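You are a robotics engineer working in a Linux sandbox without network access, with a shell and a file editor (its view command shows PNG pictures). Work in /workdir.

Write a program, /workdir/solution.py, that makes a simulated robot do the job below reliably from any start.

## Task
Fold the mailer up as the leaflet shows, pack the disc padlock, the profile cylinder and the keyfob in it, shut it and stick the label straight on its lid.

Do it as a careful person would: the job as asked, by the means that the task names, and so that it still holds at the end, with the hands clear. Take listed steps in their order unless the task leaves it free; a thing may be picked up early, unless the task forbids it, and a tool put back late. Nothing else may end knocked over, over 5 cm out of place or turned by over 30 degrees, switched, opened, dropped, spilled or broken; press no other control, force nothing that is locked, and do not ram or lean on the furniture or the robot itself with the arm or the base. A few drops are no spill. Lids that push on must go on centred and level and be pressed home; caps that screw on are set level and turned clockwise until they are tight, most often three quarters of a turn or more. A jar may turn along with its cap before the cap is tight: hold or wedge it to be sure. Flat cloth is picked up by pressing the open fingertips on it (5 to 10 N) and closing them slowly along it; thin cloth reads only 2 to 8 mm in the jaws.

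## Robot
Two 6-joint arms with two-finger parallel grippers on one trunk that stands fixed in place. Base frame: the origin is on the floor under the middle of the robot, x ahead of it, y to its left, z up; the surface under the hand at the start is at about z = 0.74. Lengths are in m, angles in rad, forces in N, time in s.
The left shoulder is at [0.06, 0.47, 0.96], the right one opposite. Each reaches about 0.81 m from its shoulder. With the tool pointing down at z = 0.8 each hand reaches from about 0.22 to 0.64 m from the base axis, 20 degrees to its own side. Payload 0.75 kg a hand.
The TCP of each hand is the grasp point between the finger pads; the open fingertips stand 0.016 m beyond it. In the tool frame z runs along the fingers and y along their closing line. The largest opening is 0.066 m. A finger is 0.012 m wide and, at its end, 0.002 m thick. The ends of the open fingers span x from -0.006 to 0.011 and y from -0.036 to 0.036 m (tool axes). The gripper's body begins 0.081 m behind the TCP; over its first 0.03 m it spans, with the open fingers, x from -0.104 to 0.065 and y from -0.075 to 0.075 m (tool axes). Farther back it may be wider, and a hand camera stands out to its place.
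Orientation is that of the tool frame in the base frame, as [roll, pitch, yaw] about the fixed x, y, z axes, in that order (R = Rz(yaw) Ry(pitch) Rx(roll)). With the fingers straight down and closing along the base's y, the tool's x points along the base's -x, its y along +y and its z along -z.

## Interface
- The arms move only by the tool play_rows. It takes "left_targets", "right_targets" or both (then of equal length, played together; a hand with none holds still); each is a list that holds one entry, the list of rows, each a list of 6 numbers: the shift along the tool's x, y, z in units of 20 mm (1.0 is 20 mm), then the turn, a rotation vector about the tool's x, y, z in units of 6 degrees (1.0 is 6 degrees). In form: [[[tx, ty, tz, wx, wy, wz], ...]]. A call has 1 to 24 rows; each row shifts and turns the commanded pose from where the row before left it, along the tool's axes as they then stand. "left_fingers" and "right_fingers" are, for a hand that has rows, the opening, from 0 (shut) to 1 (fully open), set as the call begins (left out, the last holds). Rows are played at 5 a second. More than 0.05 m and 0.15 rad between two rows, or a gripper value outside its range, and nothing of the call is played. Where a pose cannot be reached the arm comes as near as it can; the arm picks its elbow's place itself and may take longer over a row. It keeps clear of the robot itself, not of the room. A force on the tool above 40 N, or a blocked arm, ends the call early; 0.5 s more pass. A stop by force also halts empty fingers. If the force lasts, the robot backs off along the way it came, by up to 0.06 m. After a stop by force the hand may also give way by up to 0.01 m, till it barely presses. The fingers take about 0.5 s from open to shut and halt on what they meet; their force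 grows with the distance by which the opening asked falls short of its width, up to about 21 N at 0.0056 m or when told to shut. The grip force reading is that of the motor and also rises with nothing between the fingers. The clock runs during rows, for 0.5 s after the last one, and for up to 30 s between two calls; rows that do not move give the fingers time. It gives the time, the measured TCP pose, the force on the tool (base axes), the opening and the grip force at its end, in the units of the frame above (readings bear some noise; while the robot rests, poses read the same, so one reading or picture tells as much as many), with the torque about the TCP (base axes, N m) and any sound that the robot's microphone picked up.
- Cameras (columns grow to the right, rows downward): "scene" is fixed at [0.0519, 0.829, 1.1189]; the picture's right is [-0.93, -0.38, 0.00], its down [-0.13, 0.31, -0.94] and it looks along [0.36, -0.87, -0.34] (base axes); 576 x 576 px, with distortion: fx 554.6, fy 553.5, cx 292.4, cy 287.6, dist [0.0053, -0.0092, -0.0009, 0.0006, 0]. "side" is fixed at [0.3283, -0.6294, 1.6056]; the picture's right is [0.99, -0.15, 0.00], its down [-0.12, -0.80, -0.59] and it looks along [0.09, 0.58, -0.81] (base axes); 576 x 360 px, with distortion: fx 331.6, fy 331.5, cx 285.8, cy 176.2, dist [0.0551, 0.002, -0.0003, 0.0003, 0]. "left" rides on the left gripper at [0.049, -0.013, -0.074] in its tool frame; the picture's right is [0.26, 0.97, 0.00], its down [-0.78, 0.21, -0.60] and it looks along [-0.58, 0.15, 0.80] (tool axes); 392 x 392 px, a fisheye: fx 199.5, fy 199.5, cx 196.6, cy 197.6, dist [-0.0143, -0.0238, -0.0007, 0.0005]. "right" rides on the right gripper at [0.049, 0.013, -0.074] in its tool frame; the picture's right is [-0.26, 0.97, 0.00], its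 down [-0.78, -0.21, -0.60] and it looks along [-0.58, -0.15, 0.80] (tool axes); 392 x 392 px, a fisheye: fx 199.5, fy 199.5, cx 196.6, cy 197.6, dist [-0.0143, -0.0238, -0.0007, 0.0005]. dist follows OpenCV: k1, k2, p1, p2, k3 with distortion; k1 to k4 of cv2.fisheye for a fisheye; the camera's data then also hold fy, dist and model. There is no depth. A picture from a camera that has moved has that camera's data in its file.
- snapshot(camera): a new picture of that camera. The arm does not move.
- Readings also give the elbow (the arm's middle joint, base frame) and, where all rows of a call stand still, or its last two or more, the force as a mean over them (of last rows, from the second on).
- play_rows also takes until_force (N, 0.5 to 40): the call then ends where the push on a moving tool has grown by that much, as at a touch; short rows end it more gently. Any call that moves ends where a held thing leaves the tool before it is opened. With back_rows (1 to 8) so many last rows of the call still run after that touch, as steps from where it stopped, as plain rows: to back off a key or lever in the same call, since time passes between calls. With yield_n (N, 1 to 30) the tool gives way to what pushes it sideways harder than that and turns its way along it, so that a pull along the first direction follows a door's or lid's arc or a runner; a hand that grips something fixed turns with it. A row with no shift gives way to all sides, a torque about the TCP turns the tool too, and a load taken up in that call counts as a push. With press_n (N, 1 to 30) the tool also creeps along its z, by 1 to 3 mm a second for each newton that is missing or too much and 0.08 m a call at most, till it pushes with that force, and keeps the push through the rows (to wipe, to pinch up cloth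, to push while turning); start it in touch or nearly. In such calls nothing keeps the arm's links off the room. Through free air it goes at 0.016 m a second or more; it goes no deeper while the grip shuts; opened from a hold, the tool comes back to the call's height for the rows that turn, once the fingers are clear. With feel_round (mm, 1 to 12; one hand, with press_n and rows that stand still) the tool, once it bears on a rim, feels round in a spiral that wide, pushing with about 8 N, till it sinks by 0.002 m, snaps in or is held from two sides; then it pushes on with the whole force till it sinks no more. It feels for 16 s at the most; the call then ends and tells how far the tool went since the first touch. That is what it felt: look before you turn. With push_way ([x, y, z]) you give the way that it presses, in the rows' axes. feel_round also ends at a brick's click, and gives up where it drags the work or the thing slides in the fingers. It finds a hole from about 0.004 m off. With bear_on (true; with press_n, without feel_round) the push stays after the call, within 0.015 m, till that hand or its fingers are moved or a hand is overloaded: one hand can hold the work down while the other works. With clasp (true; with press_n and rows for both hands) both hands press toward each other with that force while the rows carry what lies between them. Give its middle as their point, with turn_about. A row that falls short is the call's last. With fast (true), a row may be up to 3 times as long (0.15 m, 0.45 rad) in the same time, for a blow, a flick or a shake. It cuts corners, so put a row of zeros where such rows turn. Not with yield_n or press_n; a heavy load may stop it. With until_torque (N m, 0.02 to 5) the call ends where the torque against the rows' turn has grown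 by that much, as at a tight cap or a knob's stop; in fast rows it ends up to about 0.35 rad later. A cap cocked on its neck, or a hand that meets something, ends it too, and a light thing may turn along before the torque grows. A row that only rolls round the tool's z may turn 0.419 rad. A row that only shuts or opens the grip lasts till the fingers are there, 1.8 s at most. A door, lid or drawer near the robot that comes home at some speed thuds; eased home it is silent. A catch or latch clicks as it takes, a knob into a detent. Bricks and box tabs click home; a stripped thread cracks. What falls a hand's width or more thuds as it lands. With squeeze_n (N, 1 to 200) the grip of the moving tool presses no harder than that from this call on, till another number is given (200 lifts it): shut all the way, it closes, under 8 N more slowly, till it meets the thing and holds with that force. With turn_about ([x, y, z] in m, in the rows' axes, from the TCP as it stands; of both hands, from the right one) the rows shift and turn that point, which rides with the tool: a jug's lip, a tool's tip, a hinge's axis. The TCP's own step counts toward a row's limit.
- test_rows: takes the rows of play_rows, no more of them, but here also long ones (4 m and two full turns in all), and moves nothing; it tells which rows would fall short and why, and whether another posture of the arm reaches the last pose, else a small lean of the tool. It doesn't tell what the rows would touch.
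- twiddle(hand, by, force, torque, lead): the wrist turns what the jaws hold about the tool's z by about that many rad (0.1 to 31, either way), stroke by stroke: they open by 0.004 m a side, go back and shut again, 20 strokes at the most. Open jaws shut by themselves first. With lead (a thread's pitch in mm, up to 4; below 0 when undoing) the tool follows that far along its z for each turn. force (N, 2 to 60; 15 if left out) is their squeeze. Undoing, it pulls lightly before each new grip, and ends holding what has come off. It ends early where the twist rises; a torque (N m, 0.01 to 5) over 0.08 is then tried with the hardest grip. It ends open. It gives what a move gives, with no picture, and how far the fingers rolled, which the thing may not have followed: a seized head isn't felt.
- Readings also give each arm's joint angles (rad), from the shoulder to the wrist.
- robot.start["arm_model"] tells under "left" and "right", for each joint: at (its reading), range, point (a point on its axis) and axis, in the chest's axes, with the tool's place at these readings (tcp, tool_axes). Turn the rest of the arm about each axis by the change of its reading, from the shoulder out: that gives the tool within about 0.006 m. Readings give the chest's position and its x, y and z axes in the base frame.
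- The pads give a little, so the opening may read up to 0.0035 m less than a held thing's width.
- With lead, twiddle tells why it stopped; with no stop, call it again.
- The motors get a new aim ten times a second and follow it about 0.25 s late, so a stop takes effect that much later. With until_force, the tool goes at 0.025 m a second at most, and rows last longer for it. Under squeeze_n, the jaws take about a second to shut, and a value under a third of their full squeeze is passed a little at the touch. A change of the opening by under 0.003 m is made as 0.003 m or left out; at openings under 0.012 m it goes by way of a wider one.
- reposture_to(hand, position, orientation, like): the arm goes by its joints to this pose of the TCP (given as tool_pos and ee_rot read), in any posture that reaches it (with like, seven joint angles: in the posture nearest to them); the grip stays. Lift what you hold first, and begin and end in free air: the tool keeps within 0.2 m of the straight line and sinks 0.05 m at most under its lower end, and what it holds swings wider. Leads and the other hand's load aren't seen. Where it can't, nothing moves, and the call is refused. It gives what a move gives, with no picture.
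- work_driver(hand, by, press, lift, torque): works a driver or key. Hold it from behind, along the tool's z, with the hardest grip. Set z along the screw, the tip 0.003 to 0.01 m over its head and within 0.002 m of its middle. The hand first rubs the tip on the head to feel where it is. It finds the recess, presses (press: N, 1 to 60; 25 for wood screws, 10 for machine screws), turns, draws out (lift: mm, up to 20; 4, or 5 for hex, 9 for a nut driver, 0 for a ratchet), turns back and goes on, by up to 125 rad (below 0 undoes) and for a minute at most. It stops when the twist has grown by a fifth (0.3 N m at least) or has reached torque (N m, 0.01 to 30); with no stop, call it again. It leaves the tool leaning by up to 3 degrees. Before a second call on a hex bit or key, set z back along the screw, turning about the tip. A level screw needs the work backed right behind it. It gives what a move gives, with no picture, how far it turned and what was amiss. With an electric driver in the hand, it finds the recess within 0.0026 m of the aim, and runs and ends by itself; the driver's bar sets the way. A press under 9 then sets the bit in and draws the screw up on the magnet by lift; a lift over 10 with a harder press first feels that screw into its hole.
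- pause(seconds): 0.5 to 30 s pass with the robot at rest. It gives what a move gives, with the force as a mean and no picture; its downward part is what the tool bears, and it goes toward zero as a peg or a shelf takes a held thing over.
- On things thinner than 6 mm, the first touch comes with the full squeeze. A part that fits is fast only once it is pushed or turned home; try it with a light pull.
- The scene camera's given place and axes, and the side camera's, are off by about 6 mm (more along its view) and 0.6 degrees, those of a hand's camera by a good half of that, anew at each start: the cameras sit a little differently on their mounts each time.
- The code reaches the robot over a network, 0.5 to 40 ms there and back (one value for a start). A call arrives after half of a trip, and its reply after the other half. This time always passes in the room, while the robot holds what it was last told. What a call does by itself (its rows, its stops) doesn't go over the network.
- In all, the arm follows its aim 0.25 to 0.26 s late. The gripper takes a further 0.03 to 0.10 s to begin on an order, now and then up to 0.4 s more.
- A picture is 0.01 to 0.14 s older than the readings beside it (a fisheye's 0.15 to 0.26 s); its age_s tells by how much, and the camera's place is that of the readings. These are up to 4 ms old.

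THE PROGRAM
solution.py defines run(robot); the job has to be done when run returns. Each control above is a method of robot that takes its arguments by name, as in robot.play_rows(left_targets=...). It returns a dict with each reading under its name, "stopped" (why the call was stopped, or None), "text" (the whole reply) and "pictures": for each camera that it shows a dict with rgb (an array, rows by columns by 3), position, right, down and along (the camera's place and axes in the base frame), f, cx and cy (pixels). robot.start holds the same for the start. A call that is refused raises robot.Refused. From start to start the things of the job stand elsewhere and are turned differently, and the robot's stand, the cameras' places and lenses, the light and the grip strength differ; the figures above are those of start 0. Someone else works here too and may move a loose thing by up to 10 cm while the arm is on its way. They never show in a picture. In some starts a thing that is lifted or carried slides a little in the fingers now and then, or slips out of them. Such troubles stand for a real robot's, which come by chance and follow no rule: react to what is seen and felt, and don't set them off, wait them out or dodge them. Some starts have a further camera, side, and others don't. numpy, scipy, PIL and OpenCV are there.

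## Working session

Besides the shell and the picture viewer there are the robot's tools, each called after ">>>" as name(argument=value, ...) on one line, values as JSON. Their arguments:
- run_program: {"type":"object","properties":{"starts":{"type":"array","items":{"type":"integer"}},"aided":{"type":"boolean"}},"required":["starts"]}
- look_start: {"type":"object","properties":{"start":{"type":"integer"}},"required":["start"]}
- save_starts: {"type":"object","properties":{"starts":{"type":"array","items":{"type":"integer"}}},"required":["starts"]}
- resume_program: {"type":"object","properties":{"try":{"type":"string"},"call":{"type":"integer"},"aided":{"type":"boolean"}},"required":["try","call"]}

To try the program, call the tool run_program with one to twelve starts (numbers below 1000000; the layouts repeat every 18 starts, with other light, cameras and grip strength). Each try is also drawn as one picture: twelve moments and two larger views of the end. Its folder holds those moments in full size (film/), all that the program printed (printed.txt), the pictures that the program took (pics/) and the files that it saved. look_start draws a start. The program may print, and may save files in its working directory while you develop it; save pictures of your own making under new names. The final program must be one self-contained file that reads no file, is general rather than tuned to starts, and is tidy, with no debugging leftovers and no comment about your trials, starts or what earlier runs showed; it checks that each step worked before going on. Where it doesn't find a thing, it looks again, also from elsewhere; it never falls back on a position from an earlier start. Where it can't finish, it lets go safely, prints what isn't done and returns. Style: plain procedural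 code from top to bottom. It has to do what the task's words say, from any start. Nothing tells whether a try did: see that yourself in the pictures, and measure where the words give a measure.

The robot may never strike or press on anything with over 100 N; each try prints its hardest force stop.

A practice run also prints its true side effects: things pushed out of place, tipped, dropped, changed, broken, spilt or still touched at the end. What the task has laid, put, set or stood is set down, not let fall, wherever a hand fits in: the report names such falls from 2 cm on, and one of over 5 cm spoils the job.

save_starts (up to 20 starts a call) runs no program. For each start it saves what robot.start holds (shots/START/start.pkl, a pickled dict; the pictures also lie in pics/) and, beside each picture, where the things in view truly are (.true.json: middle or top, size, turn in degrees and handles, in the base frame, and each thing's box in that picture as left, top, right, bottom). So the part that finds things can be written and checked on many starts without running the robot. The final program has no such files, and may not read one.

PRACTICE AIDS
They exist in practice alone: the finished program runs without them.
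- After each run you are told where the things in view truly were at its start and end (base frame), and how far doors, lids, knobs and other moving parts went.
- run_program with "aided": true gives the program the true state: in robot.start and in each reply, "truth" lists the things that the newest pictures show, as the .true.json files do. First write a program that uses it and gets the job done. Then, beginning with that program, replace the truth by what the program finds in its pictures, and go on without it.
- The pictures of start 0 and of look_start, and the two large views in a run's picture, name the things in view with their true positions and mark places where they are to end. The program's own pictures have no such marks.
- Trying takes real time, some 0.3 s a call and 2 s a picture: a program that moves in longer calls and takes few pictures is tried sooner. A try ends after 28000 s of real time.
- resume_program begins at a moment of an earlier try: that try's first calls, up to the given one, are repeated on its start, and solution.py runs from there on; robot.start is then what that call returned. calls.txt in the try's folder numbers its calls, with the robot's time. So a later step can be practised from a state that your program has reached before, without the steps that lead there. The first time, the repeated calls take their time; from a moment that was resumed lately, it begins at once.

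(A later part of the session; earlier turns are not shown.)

```bash
cd /workdir/src; ls; wc -l *.py; cat e_act.py
```

```text
a_geo.py
b_model.py
c_arm.py
d_right.png
d_scene.png
d_see.py
e_act.py
f_fold.py
fake.py
final.sh
g_items.py
h_shut.py
i_label.py
j_main.py
mk.sh
old
rs.sh
x16.py
x17.py
x18.py
x19.py
x20.py
x21.py
x22.py
x23.py
x24.py
x25.py
x26.py
x27.py
x28.py
x29.py
x30.py
x31.py
x32.py
x33.py
x34.py
z_dbg.py
    76 a_geo.py
    78 b_model.py
   232 c_arm.py
   335 d_see.py
   183 e_act.py
   315 f_fold.py
    44 fake.py
   234 g_items.py
    97 h_shut.py
   136 i_label.py
    59 j_main.py
    39 x16.py
    16 x17.py
     1 x18.py
     6 x19.py
    18 x20.py
    19 x21.py
    25 x22.py
    43 x23.py
    18 x24.py
    18 x25.py
    56 x26.py
    22 x27.py
     1 x28.py
     4 x29.py
     1 x30.py
     1 x31.py
     1 x32.py
    21 x33.py
    17 x34.py
   169 z_dbg.py
  2285 total


# ---------------------------------------------------------------- working the card

def leading(R, direction, opening=0.0):
    """The corner of the fingertips that is foremost in that direction."""
    x, y, _ = np.tanh(6 * R.T @ direction)
    return TIP + [x * 0.0055, y * (opening / 2 + 0.001), 0]


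def crease(name, changed={}):
    """A point on the panel's crease and the crease's direction."""
    frame = panel_frames(changed)[name]
    return apply(frame, PANELS[name][1]), frame[:3, :3] @ PANELS[name][2]


def on_panel(name, changed, x, y, lift=0.0):
    """Where the blank's point (x, y), lifted off the card's middle plane, is with the panel folded so far (mm)."""
    return apply(panel_frames(changed)[name], np.array([x, y, lift]) * MM)


def hold(hand, x, y, out, back=0, opening=0.05, heading=90):
    """Press the mailer to the table with the fingertips."""
    R = facing(hand, heading, back, out)
    T = placed(R, spot(hand, x, y, 3), leading(R, -UP) * [1, 0, 1])
    travel(hand, nudge(drawn_back(T, 0.07), UP * 0.04))
    go({hand: nudge(T, UP * 0.008)}, {hand: opening})
    go({hand: [T, (T, -UP * 15)]}, step=0.004)


def let_go(hand):
    T = aim(hand)
    go({hand: [T, nudge(T, UP * 0.004), nudge(drawn_back(T, 0.07), UP * 0.04)]})


def push_braced(hand, stages, **options):
    """Go through the stages (pose, force) while the holding hand pushes the other way, so that the mailer stays."""
    other = OTHER[hand]
    return go({hand: stages, other: [(aim(other), -UP * 15 - force * [0.7, 0.7, 0]) for _, force in stages]}, **options)


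def flick(hand, name, x, y, R, shares, degrees, force=7):
    """Raise a panel that lies flat by the friction of a fingertip against its edge; the creases share the turn."""
    point, axis = crease(name)
    edge = on_panel(name, dict.fromkeys(shares, 0), x, y, -1.5)
    outward = unit(edge - point - axis * ((edge - point) @ axis))
    tip = finger_towards(R, outward, OPENING)
    outside = placed(R, edge + outward * 0.006, tip)
    travel(hand, nudge(outside, UP * 0.09))
    go({hand: nudge(outside, UP * 0.006)}, {hand: OPENING})
    go({hand: [outside, (outside, -UP * 6)]}, step=0.004, rest=1)
    sunk = UP * gap(outside, where(hand))[2]
    T = placed(R, edge + sunk, tip)
    push_braced(hand, [(T, -UP * 6 - outward * 9), (T, -UP * 4 - outward * force)], rest=1)
    stages = []
    for a in np.r_[1, 3, 5, np.linspace(8, degrees, int(degrees / 6))]:
        radial = turn(axis * np.radians(a)) @ outward
        T = placed(R, on_panel(name, {n: share * a for n, share in shares.items()}, x, y, -1.5) + sunk, tip)
        stages.append((T, -radial * force + np.cross(axis, radial) * 1.5))
    push_braced(hand, stages + [(nudge(T, radial * 0.012 + UP * rise), NO_FORCE) for rise in (0, 0.02)])
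    for n, share in shares.items():
        expect(n, share * degrees * 0.52 - 3, 8)


def between(stages, step=8):
    """The stages' rows with others in between, so that no number changes by more than the step."""
    stages = np.array(stages, float)
    return np.concatenate([stages[:1]] + [np.linspace(a, b, int(abs(b - a).max() / step) + 2)[1:] for a, b in zip(stages, stages[1:])])


def finger_towards(R, direction, opening):
    """The tip of the finger that stands on that side."""
    return TIP + [0, np.sign(R[:, 1] @ direction) * opening / 2, 0]


def against(name, changed, x, y, depth, R, tip, slant):
    """The pose in which a finger bears on the panel's outer face: with its tip so far (mm) from the edge's point (x, y),
    or, where the finger's face leans over the panel, with that face on the edge."""
    frame = panel_frames(changed)[name]
    point, axis = crease(name, changed)
    edge = apply(frame, np.array([x, y, -1.5]) * MM)
    radial, face = (unit(v - axis * (v @ axis)) for v in (edge - point, R @ rot('x', slant * np.sign(tip[1])) @ -UP))
    return placed(R, edge - depth * MM * (face if face @ frame[:3, 2] > 0 else radial), tip)


def arrived(hand, within):
    return np.linalg.norm(apply(where(hand), TIP) - apply(aim(hand), TIP)) < within


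def insist(hand, T, limit=0.012):
    """Make up for what the card's spring holds the hand back by."""
    lead = np.zeros(3)
    for _ in range(2):
        lead += gap(where(hand), T)[:3]
        go({hand: nudge(T, unit(lead) * min(limit, np.linalg.norm(lead)))}, rest=1)


def wanting(hand):
    """The further push at the fingertips that would bring the hand to where it was sent."""
    T, J, _ = forward(hand, S['q'][hand] + S['x'][OFFSETS[hand]])
    J = J[:3] + np.cross(J[3:].T, T[:3, :3] @ TIP).T
    return np.linalg.solve((J / STIFFNESS) @ J.T + 3e-4 * np.eye(3), apply(aim(hand), TIP) - apply(where(hand), TIP))


def push_through(hand, path, limit=14):
    """Follow the path step by step against the card's spring, while the holding hand keeps the mailer in its place."""
    other, push, brace = OTHER[hand], NO_FORCE, NO_FORCE
    held, down = aim(other), S['force'][other] * UP
    for T in path:
        if not go({hand: (T, push), other: (held, down + (brace - 0.7 * push) * [1, 1, 0])}):
            return False
        push, brace = (unit(f) * min(limit, np.linalg.norm(f)) for f in (push + 0.7 * wanting(hand), brace + 0.7 * wanting(other) * [1, 1, 0]))
    return True


def astride(name, x, y, towards, changed, flip):
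    """The pose with the panel between the fingertips at the blank's point (x, y), the wrist in that direction on the blank."""
    frame = panel_frames(changed)[name]
    z, closing = -frame[:3, :3] @ np.r_[np.cos(np.radians(towards)), np.sin(np.radians(towards)), 0], flip * frame[:3, 2]
    return placed(np.c_[np.cross(closing, z), closing, z], apply(frame, np.array([x, y, 0]) * MM))


def drawn_back(T, distance):
    return T @ pose([0, 0, -distance])


def pinch(hand, T):
    """Shut the jaws at this pose; True where they hold card."""
    go({hand: T}, {hand: 0}, rest=4)
    return 0.0008 < width(hand) < 0.013


def scoop(hand, name, x, edge, T):
    """Slip the lower finger along the table under the edge of a flap that stands a little off it."""
    R = T[:3, :3]
    outside, under = (placed(R, spot(hand, x, y, 5), finger_towards(R, -UP, OPENING)) for y in (edge + 10, edge - 12))
    travel(hand, nudge(outside, UP * 0.07))
    go({hand: nudge(outside, UP * 0.01)}, {hand: OPENING})
    go({hand: [outside, under]}, step=0.008)


def steer(name, x, y, flip, creases, stages):
    """Poses that carry a pinched panel through stages of the wrist's direction on the blank and these creases' angles."""
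    return [astride(name, x, y, towards, dict(zip(creases, degrees)), flip) for towards, *degrees in between(stages, 6)]


def wait(seconds):
    S['now'] = S['robot'].pause(seconds=seconds)


def drag(place, at, out):
    """Slide the mailer over the table under both hands."""
    start, grips = S['x'][PLACE].copy(), {}
    for hand in HANDS:
        grips[hand] = placed(box()[:3, :3].T @ facing(hand, 90, 0, out), spot(hand, *at, 3))
        travel(hand, nudge(grips[hand], UP * 0.09))
    go({hand: nudge(T, UP * 0.004) for hand, T in grips.items()}, dict.fromkeys(HANDS, 0))
    go({hand: [T, (T, -UP * 10)] for hand, T in grips.items()}, step=0.004)
    before = [apply(inv(box()) @ where(hand), TIP) for hand in HANDS]
    paths = {hand: [] for hand in HANDS}
    for t in np.linspace(0, 1, 9)[1:]:
        last, S['x'][PLACE] = box(), start + t * (place - start)
        for hand, T in grips.items():
            step = apply(box() @ inv(last) @ T, TIP) - apply(T, TIP)
            grips[hand] = nudge(T, step)
            paths[hand].append((grips[hand], -UP * 10 + unit(step) * min(4, np.linalg.norm(step) / 0.001)))
    slack = {hand: unit(gap(path[0][0], path[-1][0])[:3]) * 0.006 for hand, path in paths.items()}
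    go({hand: [(nudge(T, slack[hand]), force) for T, force in path] for hand, path in paths.items()}, step=0.012, rest=1)
    after = [apply(where(hand), TIP) - slack[hand] for hand in HANDS]
    yaw = np.angle(complex(*(after[0] - after[1])[:2]) / complex(*(before[0] - before[1])[:2]))
    S['x'][PLACE] = np.r_[(np.mean(after, 0) - turn(yaw * UP) @ np.mean(before, 0))[:2], yaw]
    go({hand: [where(hand), nudge(where(hand), UP * 0.005), nudge(where(hand), UP * 0.09)] for hand in HANDS})
    may_have_slid(0.015)


def slide_to(place, at, out, seen_from):
    for _ in range(4):
        drag(place, at, out)
        look('left', seen_from, 190, 150, far=True)
        look('right', seen_from, 190, 110)
        if (abs(S['x'][PLACE] - place) < [0.01, 0.012, 0.06]).all():
            return True
    return False
```

```bash
cd /workdir/src; cat f_fold.py
```

```text
# ---------------------------------------------------------------- folding the tray

ASTRIDE = 0.03


def take_card(hand, T, bend=1, opening=0.04):
    """Come along the fingers astride the card and pinch it; backs off where they shut on nothing."""
    travel(hand, drawn_back(T, 0.07), bend)
    set_fingers(hand, opening)
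    go({hand: drawn_back(T, 0.04)})
    go({hand: T})
    if pinch(hand, T):
        return True
    release(hand, opening)
    return False


def release(hand, opening=0.03):
    T = aim(hand)
    go({hand: T})
    go({hand: T}, {hand: opening}, rest=1)
    go({hand: drawn_back(T, 0.07)})


def take_flap(name, x, edge, T, held_at):
    """Flick a flap on the left off the table and pinch it, while the right hand holds the blank down."""
    hold('right', *held_at)
    flick('left', name, x, edge, facing('left', 0, 0, 16), {name: 1}, 80)
    scoop('left', name, x, edge, T)
    if pinch('left', T):
        return True
    release('left', OPENING)
    let_go('right')
    return False


def raise_back_wall(hand):
    """Lead the lid by its wing far over the base, so that the back wall stays up; then bend the lid itself straight again."""
    grip = ('left wing', 195, 125, 1, ('back', 'lid', 'left wing'))
    if angle('back') < 15:
        path = steer(*grip, [(88, 0, 0, 50), (88, 40, 0, 35), (88, 88, 0, 15), (88, 44, 0, 25)])
        if not take_flap('left wing', 200, 150.6, path[0], (155, 65, 35)):
            return
        let_go('right')
        hold('right', -20, 60, 30)
        go({hand: path})
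        let_go('right')
        start = (88, 44, 0, 25)
    else:
        start = (88, *map(angle, grip[4]))
        if not take_card(hand, steer(*grip, [start])[0], -1):
            return
    hold('right', -15, 168, 40)
    go({hand: steer(*grip, [start, (88, 90, 0, 10), (88, 130, 0, -12), (88, 153, 0, -28)])})
    wait(25)
    tell('top') #dbg
    go({hand: steer(*grip, [(88, 153, 0, -28), (88, 130, 0, -12), (88, 100, -5, 0), (88, 69, -28, 2)])}, rest=2)
    tell('back') #dbg
    go({hand: steer(*grip, [(88, 69, -28, 2), (88, 80, -7, 2)])})
    release(hand, 0.04)
    let_go('right')
    for name, degrees in (('back', 75), ('lid', -1), ('left wing', 2), ('left back ear', -8), ('right back ear', -8)):
        expect(name, degrees, 4)


def raise_front_wall(hand):
    """Lead the front wall by its ear far over the base."""
    grip = ('left front ear', -106, 130, -1, ('front', 'left front ear'))
    if angle('front') < 25:
        path = steer(*grip, [(90, 0, 50), (110, 40, 30), (130, 80, 0)])
        if not take_flap('left front ear', -95, 158.4, path[0], (-22, 22, 24, 0, 0, 170)):
            return
        go({hand: path[:-1]})
        let_go('right')
    elif not take_card(hand, steer(*grip, [(130, *map(angle, grip[4]))])[0], -1):
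        return
    hold('right', -15, 178, 40)
    path = steer(*grip, [(130, 92, -10), (120, 110, -30), (110, 130, -40), (100, 150, -40)])
    go({hand: steer(*grip, [(130, 80, 0), (130, 92, -10)])[:-1] + path})
    insist(hand, path[-1])
    wait(25)
    tell('top') #dbg
    go({hand: path[::-1]})
    release(hand, 0.04)
    let_go('right')
    for name, degrees in (('front', 84), ('left front ear', -6), ('right front ear', -6)):
        expect(name, degrees, 4)


def grip_front(hand, degrees, y=50, force=14):
    """Pinch the front wall from above and press the mailer to the table by it."""
    R = facing(hand, 90, 0, 35)
    found, held = (placed(R, on_panel('front', {'front': a}, -108, SIDE[hand] * y)) for a in (angle('front'), degrees))
    if not take_card(hand, found):
        return False
    go({hand: [held, (held, -UP * force)]})
    return True


def grip_back_ear(hand):
    """Draw the back wall upright by its ear, and press the mailer to the table by it."""
    name = hand + ' back ear'
    frames = [panel_frames({'back': a, name: 90})[name] for a in np.linspace(angle('back'), 89, 4)]
    upright = placed(facing(hand, 180, 26, -3), apply(frames[-1], np.array([106, SIDE[hand] * 138, 0]) * MM))
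    path = [frame @ inv(frames[-1]) @ upright for frame in frames]
    if take_card(hand, path[0]):
        go({hand: path[1:] + [(path[-1], -UP * 12)]})
        expect('back', 89, 3)


def fold_back_ear(hand):
    name, path = hand + ' back ear', []
    for degrees, z, heading, back, out in between([(-33, 32, 90, 7, 56), (35, 30, 75, 20, 55), (80, 26, 60, 34, 46),
                                                   (120, 22, 45, 42, 33), (163, 18, 45, 42, 32)], 12):
        R = facing(hand, heading, back, out)
        push = panel_frames({name: degrees})[name][:3, 2]
        path.append(placed(R, on_panel(name, {name: degrees}, 61.5 + z, SIDE[hand] * 146, -1.5), leading(R, push)))
    hold(OTHER[hand], -15, 170, 42)
    travel(hand, nudge(drawn_back(path[0], 0.07), UP * 0.04), -1)
    set_fingers(hand, 0)
    go({hand: [drawn_back(path[0], 0.03), path[0]]})
    go({hand: path})
    insist(hand, path[-1])
    wait(2)
    go({hand: [path[-2], path[-3], drawn_back(path[-3], 0.11)]})
    let_go(OTHER[hand])
    expect(name, 90, 6)


def fold_front_ear(hand):
    name, R = hand + ' front ear', facing(hand, 0, 5, 12)
    path = [placed(R, on_panel(name, {'front': 85, name: degrees}, -118, SIDE[hand] * 138, -12) - UP * 0.008)
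            for degrees, in between([(-25,), (172,)], 12)]
    if not grip_front(OTHER[hand], 85):
        return
    travel(hand, nudge(path[0], UP * 0.07))
    set_fingers(hand, 0)
    go({hand: nudge(path[0], UP * 0.03)})
    go({hand: path})
    wait(2)
    go({hand: path[::-1][:8] + [nudge(path[-9], UP * 0.06)]})
    release(OTHER[hand])
    expect(name, 90, 6)


def side_panels(hand):
    return [hand + name for name in (' outer wall', ' wall top', ' inner wall')]


def start_side(hand):
    """Tip the tray to get under the flat side wall, and bend that up so that it stays off the table."""
    s, holder, chain = SIDE[hand], OTHER[hand], side_panels(hand)
    if not grip_front(holder, 88):
        return
    flat, held = angle(chain[0]) < 12, aim(holder)
    first = (s * 95, 0, 25, 25) if flat else (s * 97, angle(chain[0]), 10, 15)
    path = steer(chain[2], -38, s * 222, -s, chain, [first, (s * 108, 45, 15, 15), (s * 120, 85, 8, 8)])
    if flat:
        go({holder: nudge(held, UP * 0.02 + box()[:3, 0] * 0.004)}, step=0.008)
        scoop(hand, chain[2], -38, 243, path[0])
        go({holder: [held, (held, -UP * 17)]}, step=0.005)
        go({hand: path[0]})
    if pinch(hand, path[0]) if flat else take_card(hand, path[0], 1, OPENING):
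        go({hand: path})
        tell('top') #dbg
        go({hand: path[::-1][:7]})
        for name, degrees in zip(chain, (40, 4, 8)):
            expect(name, degrees, 6)
    release(hand, 0.04)
    release(holder)


def over_side(hand, y, z, heading=180, out=0):
    """The pose with the inner fingertip there and the jaws across the side wall."""
    R = facing(hand, heading, 0, out)
    return placed(R, spot(hand, -28, y, z), finger_towards(R, -SIDE[hand] * box()[:3, 1], ASTRIDE + 0.002))


def rolling_path(hand):
    """A finger's way against the straight side wall, till that stands upright with its inner half nearly level."""
    s, (outer, top, inner), path = SIDE[hand], side_panels(hand), []
    for a, b, heading, out in between([(27, 10, 135, 22), (52, 20, 145, 20), (70, 60, 165, 14)]):
        R = facing(hand, heading, 0, out)
        tip = finger_towards(R, -s * box()[:3, 1], ASTRIDE + 0.002)
        path.append(against(inner, {outer: a, top: b / 2, inner: b / 2}, -28, s * 243, 30, R, tip, 23))
    return path + [over_side(hand, *stage) for stage in between([(94, 94, 170, 12), (85, 87, 176, 10), (79, 80, 180, 8)], 6)]


def righting_path(hand):
    """The way of the jaws astride a side wall that was rolled before and has sprung back."""
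    s, outer, path = SIDE[hand], hand + ' outer wall', []
    for lean, y in between([(np.clip(96 - angle(outer), 15, 48), 160), (0, 155)], 6):
        R = facing(hand, 180 - 1.2 * lean, 0.2 * lean, 0.67 * lean)
        tip = finger_towards(R, s * box()[:3, 1], ASTRIDE)
        path.append(placed(R, on_panel(outer, {outer: 90 - lean}, -28, s * y, -2), tip))
    return path


def roll_side(hand):
    """Push the side wall up and over the ears; bend its top from close by, which later drives its tabs into their slots."""
    holder, (outer, top, inner), outward = OTHER[hand], side_panels(hand), SIDE[hand] * box()[:3, 1]
    first, sprung = angle(holder + ' outer wall') < 80, angle(top) + angle(inner) > 50
    if first and sprung:
        grip_back_ear(holder)
        release(holder)
    if not grip_front(holder, 88, 33, 18):
        return
    path = righting_path(hand) if sprung else rolling_path(hand)
    ready = nudge(path[0], outward * 0.006)
    travel(hand, nudge(ready, UP * 0.08 + outward * 0.02))
    set_fingers(hand, ASTRIDE)
    go({hand: ready})
    if push_through(hand, path + path[-1:]):
        go({hand: (aim(hand), S['force'][hand] * [0.5, 0.5, 1]), holder: (aim(holder), -UP * 14)})
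        tell('level') #dbg
        if first:
            release(holder)
            grip_back_ear(holder)
        stages = [(77, 70, 180, 8), (76, 62, 180, 4), (76, 52, 180, 0), (76, 40, 180, 0), (80, 28, 180, 0)][2 * sprung:]
        if go({hand: [(over_side(hand, *stage), -UP * 4) for stage in stages]}, step=0.004) and arrived(hand, 0.012):
            tell('astride') #dbg
            wait(15)
            seat_tabs(hand)
    release(hand, ASTRIDE)
    release(holder)
    for name, degrees in zip(side_panels(hand), (90, 80, 100) if S['clicks'] else (50, 50, 60)):
        expect(name, degrees, 0 if S['clicks'] else 8)
    for name in (hand + ' front ear', hand + ' back ear'):
        expect(name, 90, 0 if S['clicks'] else 4)


def seat_tabs(hand):
    """Squeeze the rolled wall so that its tabs cross the floor, from lower down where the jaws stall;
    then drag them down, lightly and hard, into their slots."""
    T, low = (placed(facing(hand, 180, 0, 0), spot(hand, -28, 100, z)) for z in (15, 8))
    opening = ASTRIDE
    for _ in range(4):
        go({hand: T}, {hand: opening})
        go({hand: [T, nudge(T, UP * 0.003), nudge(T, UP * 0.007)]}, {hand: 0}, rest=3)
        show(hand); tell('squeezed') #dbg
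        if width(hand) < 0.006:
            return
        if width(hand) > 0.012:
            T, opening = nudge(low, -UP * 0.002), width(hand) + 0.005
            continue
        squeezed, opening = where(hand), 0.016
        go({hand: squeezed}, {hand: 0}, rest=1, squeeze_n=6)
        for depth, squeeze, push in ((0.004, 6, 8), (0.009, 18, 22)):
            if not S['clicks']:
                go({hand: (nudge(squeezed, -UP * depth), -UP * push)}, {hand: 0}, rest=1, squeeze_n=squeeze)
                show(hand, S['clicks']); tell('dragged') #dbg
        go({hand: where(hand)})
        set_fingers(hand, 0.0105)
        go({hand: (low, -UP * 3)}, step=0.003, rest=1)
        go({hand: low}, {hand: opening}, rest=1, squeeze_n=200)
        show(hand, S['clicks']); tell('opened') #dbg
        if S['clicks']:
            return


def press_side(hand):
    """Press on the rolled wall's top till its tabs have clicked all the way home."""
    T = placed(facing(hand, 90, 20, 0), spot(hand, -3, 97, 71))
    travel(hand, nudge(T, UP * 0.03))
    go({hand: nudge(T, UP * 0.008)}, {hand: 0}, rest=2)
    for force in (19, 24, 28, 32):
        go({hand: [T, (T, -UP * force)]}, step=0.004, rest=1)
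        show(hand, S['clicks']) #dbg
        go({hand: [T, nudge(T, UP * 0.008)]})
        if S['clicks'] >= 2:
            break
    go({hand: nudge(T, UP * 0.04)})
    for name in (side_panels(hand) + [hand + ' front ear', hand + ' back ear']) * (S['clicks'] > 0):
        expect(name, 90, 0)
    tell('pressed') #dbg
    return S['clicks'] > 0


def seen_folded(hand, name, least, choices):
    """Look at the panel from both sides, and from elsewhere where it is poorly seen; True where it stands at that angle at least."""
    low, high = (-25, 200, 110), (-25, 135, 220)
    for view in (high, low) if 'wing' in name else (low, high):
        pictures = look(hand, *view, name, choices), look(OTHER[hand], *view)
        fits = np.concatenate([picture['fits'][name] for picture in pictures])
        check(name, fits) #dbg
        if angle(name) < least or fits.sum() < 0.45 * len(fits): RETRY.append(name) #dbg
        if fits.sum() >= 0.45 * len(fits):
            return angle(name) >= least
    return False


def fold(step, hand, name, least):
    """Do a folding step till its panel is seen to stay folded."""
    for _ in range(4):
        step(hand)
        if seen_folded(hand, name, least, [{name: degrees} for degrees in (0, 18, 36, 54, 72, 90)]):
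            return True
    return False


def lock_side(hand):
    shapes = [dict(zip(side_panels(hand), degrees)) for degrees in ((40, 4, 8), (45, 18, 30), (35, 20, 65), (50, 50, 60), (90, 72, 106))]
    S['clicks'] = 0
    for _ in range(5):
        if not S['clicks']:
            roll_side(hand)
        if seen_folded(hand, hand + ' outer wall', 75, shapes):
            if press_side(hand):
                return True
            seen_folded(hand, hand + ' outer wall', 75, shapes)
        elif angle(hand + ' outer wall') < 75:
            S['clicks'] = 0
    return False
```

```bash
cd /workdir/src; cat a_geo.py b_model.py c_arm.py j_main.py
```

```text
import itertools

import cv2
import numpy as np
from scipy.spatial.transform import Rotation

HANDS = ('left', 'right')
SIDE = {'left': 1, 'right': -1}
OTHER = {'left': 'right', 'right': 'left'}
TABLE = 0.74
CARD = 0.003
MM = 0.001
UP = np.array([0.0, 0.0, 1.0])
S = {}


# ---------------------------------------------------------------- geometry

def turn(vector):
    return cv2.Rodrigues(np.asarray(vector, float))[0]


def rot(axis, degrees):
    return turn(np.radians(degrees) * np.eye(3)['xyz'.index(axis)])


def rotvec(R):
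    return Rotation.from_matrix(R).as_rotvec()


def pose(p, R=np.eye(3)):
    T = np.eye(4)
    T[:3, :3], T[:3, 3] = R, p
    return T


def inv(T):
    return pose(-T[:3, :3].T @ T[:3, 3], T[:3, :3].T)


def apply(T, points):
    return np.asarray(points) @ T[:3, :3].T + T[:3, 3]


def gap(A, B):
    """Shift and turn from pose A to pose B, in base axes."""
    return np.r_[B[:3, 3] - A[:3, 3], rotvec(B[:3, :3] @ A[:3, :3].T)]


def nudge(T, step):
    step = np.r_[step, np.zeros(6 - len(step))]
    return pose(T[:3, 3] + step[:3], turn(step[3:]) @ T[:3, :3])


def blend(A, B, t):
    return nudge(A, t * gap(A, B))


def unit(v):
    return v / (np.linalg.norm(v, axis=-1, keepdims=True) + 1e-12)


def nearest_rotation(M):
    u, _, v = np.linalg.svd(M)
    return u @ v


def inside(polygon, points):
    hit = np.zeros(points.shape[:-1], bool)
    x, y = points[..., 0], points[..., 1]
    for a, b in zip(polygon, np.roll(polygon, -1, 0)):
        if a[1] != b[1]:
            hit ^= ((a[1] > y) != (b[1] > y)) & (x < a[0] + (y - a[1]) * (b[0] - a[0]) / (b[1] - a[1]))
    return hit


# ---------------------------------------------------------------- the mailer
# Its frame lies under the middle of the base, x towards the lid, y to the left. Outlines are in mm on the flat blank.

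def mirror_x(points):
    return [(-x, y) for x, y in points[::-1]]


def mirror_y(points):
    return [(x, -y) for x, y in points[::-1]]


def make_panels():
    """name: (parent, point on the crease, axis of the crease, outline)"""
    ear = [(65, 100), (127, 100), (124.4, 133.8), (110.7, 158.4), (68.5, 158.4), (65, 155)]
    wing = [(131.5, 92), (243, 92), (222, 150.6), (183, 150.6), (165.5, 139.7), (149, 126), (137.3, 110.5)]
    tuck = [(309.6, 70), (306.3, 78.3), (300.5, 84.7), (290, 88), (248.3, 88)]
    front = [(-61.5, 100), (-128.5, 100), (-128.5, 12), (-120, 8)]
    panels = {
        'base': (None, (0, 0), (0, 0), [(-61.5, -103.2), (61.5, -103.2), (61.5, 103.2), (-61.5, 103.2)]),
        'back': ('base', (61.5, 0), (0, -1), [(61.5, -100), (128.6, -100), (128.6, 100), (61.5, 100)]),
        'front': ('base', (-61.5, 0), (0, 1), front + [(-117.5, 0)] + mirror_y(front)),
        'lid': ('back', (128.6, 0), (0, -1), [(128.6, -92), (248.3, -92), (248.3, 92), (128.6, 92)]),
        'tuck': ('lid', (248.3, 0), (0, -1), tuck + mirror_y(tuck)),
    }
    for side, s in SIDE.items():
        for name, parent, y, outline in (
                ('outer wall', 'base', 103.2, [(-62.6, 103.2), (62.6, 103.2), (62.6, 172), (-62.6, 172)]),
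                ('wall top', side + ' outer wall', 170.2, [(-58.4, 170.2), (58.4, 170.2), (58.4, 177), (-58.4, 177)]),
                ('inner wall', side + ' wall top', 177, [(-58.4, 177), (58.4, 177), (55.4, 243), (-55.4, 243)]),
                ('back ear', 'back', 100, ear), ('front ear', 'front', 100, mirror_x(ear)), ('wing', 'lid', 92, wing)):
            panels[side + ' ' + name] = (parent, (0, s * y), (s, 0), outline if s > 0 else mirror_y(outline))
    return {n: (parent, np.r_[point, 0] * MM, np.r_[axis, 0.0], np.array(outline) * MM)
            for n, (parent, point, axis, outline) in panels.items()}


PANELS = make_panels()
NAMES = list(PANELS)
SLOTS = np.array([(x, y) for x in (-32.3, 32.3) for y in (-97.5, 97.5)]) * MM

# What is estimated: per arm six joint offsets and a shift of its foot, the mailer's x, y and yaw, and its fold angles.
OFFSETS = {'left': slice(0, 6), 'right': slice(9, 15)}
FOOT = {'left': slice(6, 9), 'right': slice(15, 18)}
PLACE = slice(18, 21)
FOLD = {name: 21 + i for i, name in enumerate(NAMES)}


def box():
    x, y, yaw = S['x'][PLACE]
    return pose([x, y, TABLE], turn(yaw * UP))


def angle(name):
    return float(np.degrees(S['x'][FOLD[name]]))


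def panel_frames(changed={}):
    """For each panel, the pose that takes points of the flat blank's middle plane to the base frame."""
    frames = {}
    for name, (parent, point, axis, _) in PANELS.items():
        R = turn(np.radians(changed.get(name, angle(name))) * axis)
        frames[name] = frames[parent] @ pose(point - R @ point, R) if parent else box() @ pose(UP * CARD / 2)
    return frames


def believe(index, value, spread):
    S['x'][index] = value
    S['P'][index, :] = S['P'][:, index] = 0
    S['P'][index, index] = np.diag(np.square(spread)) if np.ndim(spread) else spread ** 2


def expect(name, degrees, spread):
    believe(FOLD[name], np.radians(degrees), np.radians(spread))


def may_have_slid(distance):
    S['P'][PLACE, PLACE] += np.diag([distance, distance, distance / 0.12]) ** 2


# ---------------------------------------------------------------- the arms
# The joints are soft, so each command is set ahead of the aim by what friction, weight and a wanted push take up.

USED = [0, 1, 3, 4, 5, 6]
RUB = np.array([2.4, 3.0, 3.0, 2.3, 3.8, 3.0]) / 1000
RUB_PER_LOAD = np.array([0, 1.25, 1.1, 2.5, 0, 0]) / 1000
SAG = np.array([0, 2.05, 2.0, 9.2, 4.5, 5.0]) / 1000
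STIFFNESS = np.array([43, 265, 227, 78, 37, 10.4])
DOWN = np.diag([-1.0, 1.0, -1.0])
TIP = np.array([4, 0, 16]) * MM
OPENING = 0.066
NO_FORCE = np.zeros(3)


def learn_arm(model):
    shoulder_height = UP * S['now']['chest position'][2]
    return {'at': np.array(model['at'])[USED], 'range': np.array(model['range'])[USED],
            'point': np.array(model['point'])[USED] + shoulder_height, 'axis': unit(np.array(model['axis'])[USED]),
            'tool': pose(model['tcp'] + shoulder_height, nearest_rotation(np.array(model['tool_axes']).T))}


def forward(hand, q):
    """Tool pose, its Jacobian and the joints' places."""
    arm, T, points, axes = S['arm'][hand], np.eye(4), [], []
    for point, axis, change in zip(arm['point'], arm['axis'], q - arm['at']):
        points.append(apply(T, point))
        axes.append(T[:3, :3] @ axis)
        R = turn(axis * change)
        T = T @ pose(point - R @ point, R)
    T, points, axes = T @ arm['tool'], np.array(points), np.array(axes)
    return T, np.r_[np.cross(axes, T[:3, 3] - points).T, axes.T], points


def inverse(hand, T, q):
    """Joint angles near q for the pose T, and by how much they miss it."""
    limits = S['arm'][hand]['range']
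    for _ in range(40):
        A, J, _ = forward(hand, q)
        miss = gap(A, T)
        if np.abs(miss).max() < 2e-5:
            break
        step = np.linalg.solve(J.T @ J + 1e-5 * np.eye(6), J.T @ miss)
        q = np.clip(q + step * min(1, 0.4 / np.abs(step).max()), limits[:, 0], limits[:, 1])
    return q, np.linalg.norm(miss[:3]) + 0.1 * np.linalg.norm(miss[3:])


def weight_torques(hand, q):
    T, J, points = forward(hand, q)
    torques = np.zeros(6)
    for centre, count, weight in ((points[2], 2, 7.85), (points[4], 4, 6.87), (apply(T, [-0.01, 0, -0.1]), 6, 8.83)):
        torques[:count] += weight * np.cross(J[3:, :count].T, centre - points[:count]) @ UP * -1
    return torques


def reading(hand):
    return pose(S['now'][hand + '_tool_pos'], Rotation.from_euler('xyz', S['now'][hand + '_ee_rot']).as_matrix())


def read_joints(hand):
    return inverse(hand, reading(hand), np.array(S['now'][hand + '_joint angles'])[USED])[0]


def width(hand):
    return S['now'][hand + '_gripper_width']


def true_pose(hand, q):
    return nudge(forward(hand, q + S['x'][OFFSETS[hand]])[0], S['x'][FOOT[hand]])


def true_joints(hand, T, q):
    offsets = S['x'][OFFSETS[hand]]
    q, miss = inverse(hand, nudge(T, -S['x'][FOOT[hand]]), q + offsets)
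    return q - offsets, miss


def where(hand):
    return true_pose(hand, read_joints(hand))


def aim(hand):
    return true_pose(hand, S['q'][hand])


def take_over(hand, commanded=None):
    """Go on from where the hand stands, with its command at this pose; after a stop, at one that just holds it there."""
    q = S['q'][hand] = read_joints(hand)
    torques = weight_torques(hand, q)
    commanded = forward(hand, q - SAG * torques)[0] if commanded is None else commanded
    lead = inverse(hand, commanded, q)[0] + SAG * torques - q
    S['commanded'][hand], S['force'][hand] = commanded, NO_FORCE
    S['way'][hand] = np.clip(lead / (RUB + RUB_PER_LOAD * abs(torques)), -1, 1)


def repose(hand, q, halvings=2):
    """Go to a posture by the joints, in shorter moves where it is refused; False where the robot stopped short."""
    T = forward(hand, q)[0]
    trace('repose', hand, q) #dbg
    try:
        S['now'] = S['robot'].reposture_to(hand=hand, position=T[:3, 3].tolist(), like=np.insert(q, 2, 0).tolist(),
                                           orientation=Rotation.from_matrix(T[:3, :3]).as_euler('xyz').tolist())
    except S['robot'].Refused:
        import sys; note('refused', hand, q, sys.exc_info()[1]) #dbg
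        return halvings > 0 and all(repose(hand, stop, halvings - 1) for stop in ((S['q'][hand] + q) / 2, q))
    trace('played') #dbg
    take_over(hand, None if S['now']['stopped'] else T)
    return not S['now']['stopped']


def posture(hand, T, bend=1):
    """Joint angles for a pose, with the wrist bent down (1) or up (-1)."""
    found = []
    for twist in (-2, 0, 2):
        for roll in (-2, 0, 2):
            q, miss = true_joints(hand, T, np.array([0.6, 0.5, 1.7, twist, 0.8 * bend, roll]))
            found.append((round(miss, 3), q[4] * bend < 0, tuple(q)))
    return np.array(min(found)[2])


def column(hand, q):
    """Postures that lead from this one up, till the hand is clear of the standing lid; drawn in where the arm is too short."""
    T, _, points = forward(hand, q)
    rise, postures, inward = max(0, 1.29 - points[4][2]), [q], unit((points[1] - points[4]) * [1, 1, 0])
    for height in np.linspace(0, rise, int(rise / 0.13) + 2)[1:]:
        for distance in np.arange(0, 0.2, 0.02):
            q, miss = inverse(hand, nudge(T, UP * height + inward * distance), postures[-1])
            if miss < 0.001 and q[2] > 0.5:
                postures.append(q)
                break
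    return postures


def set_fingers(hand, opening):
    go({hand: aim(hand)}, {hand: opening}, rest=2)


def withdraw(hand):
    """Raise the hand, without any card that has got caught in its jaws."""
    if 0.001 < width(hand) < 0.007:
        set_fingers(hand, 0.03)
    for q in column(hand, S['q'][hand])[1:]:
        repose(hand, q)


def travel(hand, T, bend=1):
    """Go to a pose in free air by the joints; longer ways lead up, across and down."""
    postures = column(hand, posture(hand, T, bend))
    if abs(postures[0] - S['q'][hand]).max() < 0.3 and repose(hand, postures[0]):
        return
    for _ in range(2):
        withdraw(hand)
        if all(repose(hand, q) for q in postures[::-1]):
            return
    raise RuntimeError('the way of the %s arm is blocked' % hand)


def stand_by(hand):
    travel(hand, pose([0.36, SIDE[hand] * 0.3, 1.0], DOWN))


def subdivide(paths, step, turn_step):
    """Cut the hands' paths of (pose, force) into equally many steps."""
    count = max(len(path) for path in paths.values())
    paths = {hand: path + path[-1:] * (count - len(path)) for hand, path in paths.items()}
    fine = {hand: [] for hand in paths}
    for k in range(1, count):
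        pairs = {hand: (*path[k - 1], *path[k]) for hand, path in paths.items()}
        changes = [np.r_[gap(A, B), g - f].reshape(3, 3) for A, f, B, g in pairs.values()]
        n = max(1, int(np.ceil((np.linalg.norm(changes, axis=2) / [step, turn_step, 2.5]).max())))
        for hand, (A, f, B, g) in pairs.items():
            fine[hand] += [(blend(A, B, t), f + t * (g - f)) for t in np.arange(1, n + 1) / n]
    return fine


def row(A, B):
    D = inv(A) @ B
    return np.r_[D[:3, 3] / 0.02, np.degrees(rotvec(D[:3, :3])) / 6].tolist()


def command_for(hand, T, force):
    """The next command on the hand's way, for it to be at T and push with that force at its fingertips."""
    q, miss = true_joints(hand, T, S['q'][hand])
    trace('reach', hand, T, q, miss) #dbg
    torques, J = weight_torques(hand, q), forward(hand, q + S['x'][OFFSETS[hand]])[1]
    S['way'][hand] = np.clip(S['way'][hand] + (q - S['q'][hand]) / 0.001, -1, 1)
    S['q'][hand], S['force'][hand] = q, force
    push = J.T @ np.r_[force, np.cross(T[:3, :3] @ TIP, force)] / STIFFNESS
    return forward(hand, q + S['way'][hand] * (RUB + RUB_PER_LOAD * abs(torques)) - SAG * torques + push)[0]


def go(paths, fingers={}, step=0.03, rest=0, **options):
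    """Move the hands along their paths of true poses, or of (pose, force); False where the robot stopped short."""
    paths = {hand: [(aim(hand), S['force'][hand])] + [point if isinstance(point, tuple) else (point, NO_FORCE)
                                                      for point in (path if isinstance(path, list) else [path])]
             for hand, path in paths.items()}
    commands = {hand: [(T, NO_FORCE) for T in [S['commanded'][hand]] + [command_for(hand, *point) for point in path]]
                for hand, path in subdivide(paths, step, 0.11).items()}
    commands = {hand: [S['commanded'][hand]] + [T for T, _ in path + path[-1:] * rest]
                for hand, path in subdivide(commands, 0.049, 0.148).items()}
    for first in range(0, len(next(iter(commands.values()))) - 1, 24):
        arguments = dict(options)
        for hand, path in commands.items():
            part = path[first:first + 25]
            arguments[hand + '_targets'] = [[row(A, B) for A, B in zip(part, part[1:])]]
            S['commanded'][hand] = part[-1]
            if hand in fingers:
                arguments[hand + '_fingers'] = float(np.clip(fingers[hand] / OPENING, 0, 1))
        S['now'] = S['robot'].play_rows(**arguments)
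        S['clicks'] += S['now']['text'].count('click')
        trace('played') #dbg
        if S['now']['stopped'] or 'out of reach' in S['now']['text']:
            for hand in HANDS:
                take_over(hand)
            return False
    return True


def facing(hand, heading=0, back=0, out=0):
    """Fingers down, the camera looking to the lid (heading 0) or across the mailer (90), the wrist leant back and out."""
    s = SIDE[hand]
    return box()[:3, :3] @ rot('x', -s * out) @ rot('y', -back) @ rot('z', -s * heading) @ DOWN


def spot(hand, x, y, z):
    """A point in mm in the mailer's frame, y counted towards that hand's side."""
    return apply(box(), np.array([x, SIDE[hand] * y, z]) * MM)


def placed(R, target, point=TIP):
    return pose(target - R @ point, R)




# ---------------------------------------------------------------- the job

def slide_forward():
    """Make room in front of the blank; turn it away from the feeder where that stands close."""
    label = find_label()
    x, y, _ = apply(label, [-LABEL[0] / 2, LABEL[1] / 2, 0]) if label is not None else (0, 0, 0)
    return slide_to((0.39, 0.095, -0.09) if x < 0.425 and y > -0.265 else (0.39, 0.085, 0), (-25, 178), 0, -25)


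STEPS = [
    ('finding the blank', calibrate),
    ('clearing room to fold', clear_room),
    ('squaring the blank up', slide_to, (0.305, 0.05, 0), (95, 135), 10, 110),
    ('raising the back wall', fold, raise_back_wall, 'left', 'back', 69),
    ('sliding the blank forward', slide_forward),
    ('folding the left back ear', fold, fold_back_ear, 'left', 'left back ear', 78),
    ('folding the right back ear', fold, fold_back_ear, 'right', 'right back ear', 78),
    ('raising the front wall', fold, raise_front_wall, 'left', 'front', 74),
    ('folding the left front ear', fold, fold_front_ear, 'left', 'left front ear', 78),
    ('folding the right front ear', fold, fold_front_ear, 'right', 'right front ear', 78),
    ('lifting the left side', fold, start_side, 'left', 'left outer wall', 29),
    ('rolling the left side in', lock_side, 'left'),
    ('lifting the right side', fold, start_side, 'right', 'right outer wall', 29),
    ('rolling the right side in', lock_side, 'right'),
    ('packing the profile cylinder', move_item, 'profile cylinder', pack, in_mailer),
    ('packing the keyfob', move_item, 'keyfob', pack, in_mailer),
    ('packing the disc padlock', move_item, 'disc padlock', pack, in_mailer),
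    ('folding the right wing', fold, fold_wing, 'right', 'right wing', 88),
    ('folding the left wing', fold, fold_wing, 'left', 'left wing', 88),
    ('shutting the lid', shut_lid),
    ('sticking the label on', stick_label),
]


def clear_hands():
    for hand in HANDS:
        go({hand: where(hand)}, {hand: min(OPENING, width(hand) + 0.02)}, rest=2, squeeze_n=200)
        withdraw(hand)


def run(robot):
    begin(robot)
    first = restore() #dbg
    for number, (what, step, *arguments) in enumerate(STEPS):
        if number < first: continue #dbg
        if number >= globals().get('LAST', 99): break #dbg
        mark(str(number)) #dbg
        try:
            trouble = None if step(*arguments) else 'it did not work'
        except (RuntimeError, robot.Refused) as error:
            trouble = error
        if trouble:
            print('Stopped at %s: %s. Not done: %s.' % (what, trouble, ', '.join(later[0] for later in STEPS[number:])))
            break
    dump() #dbg
    clear_hands()
    summary() #dbg
```

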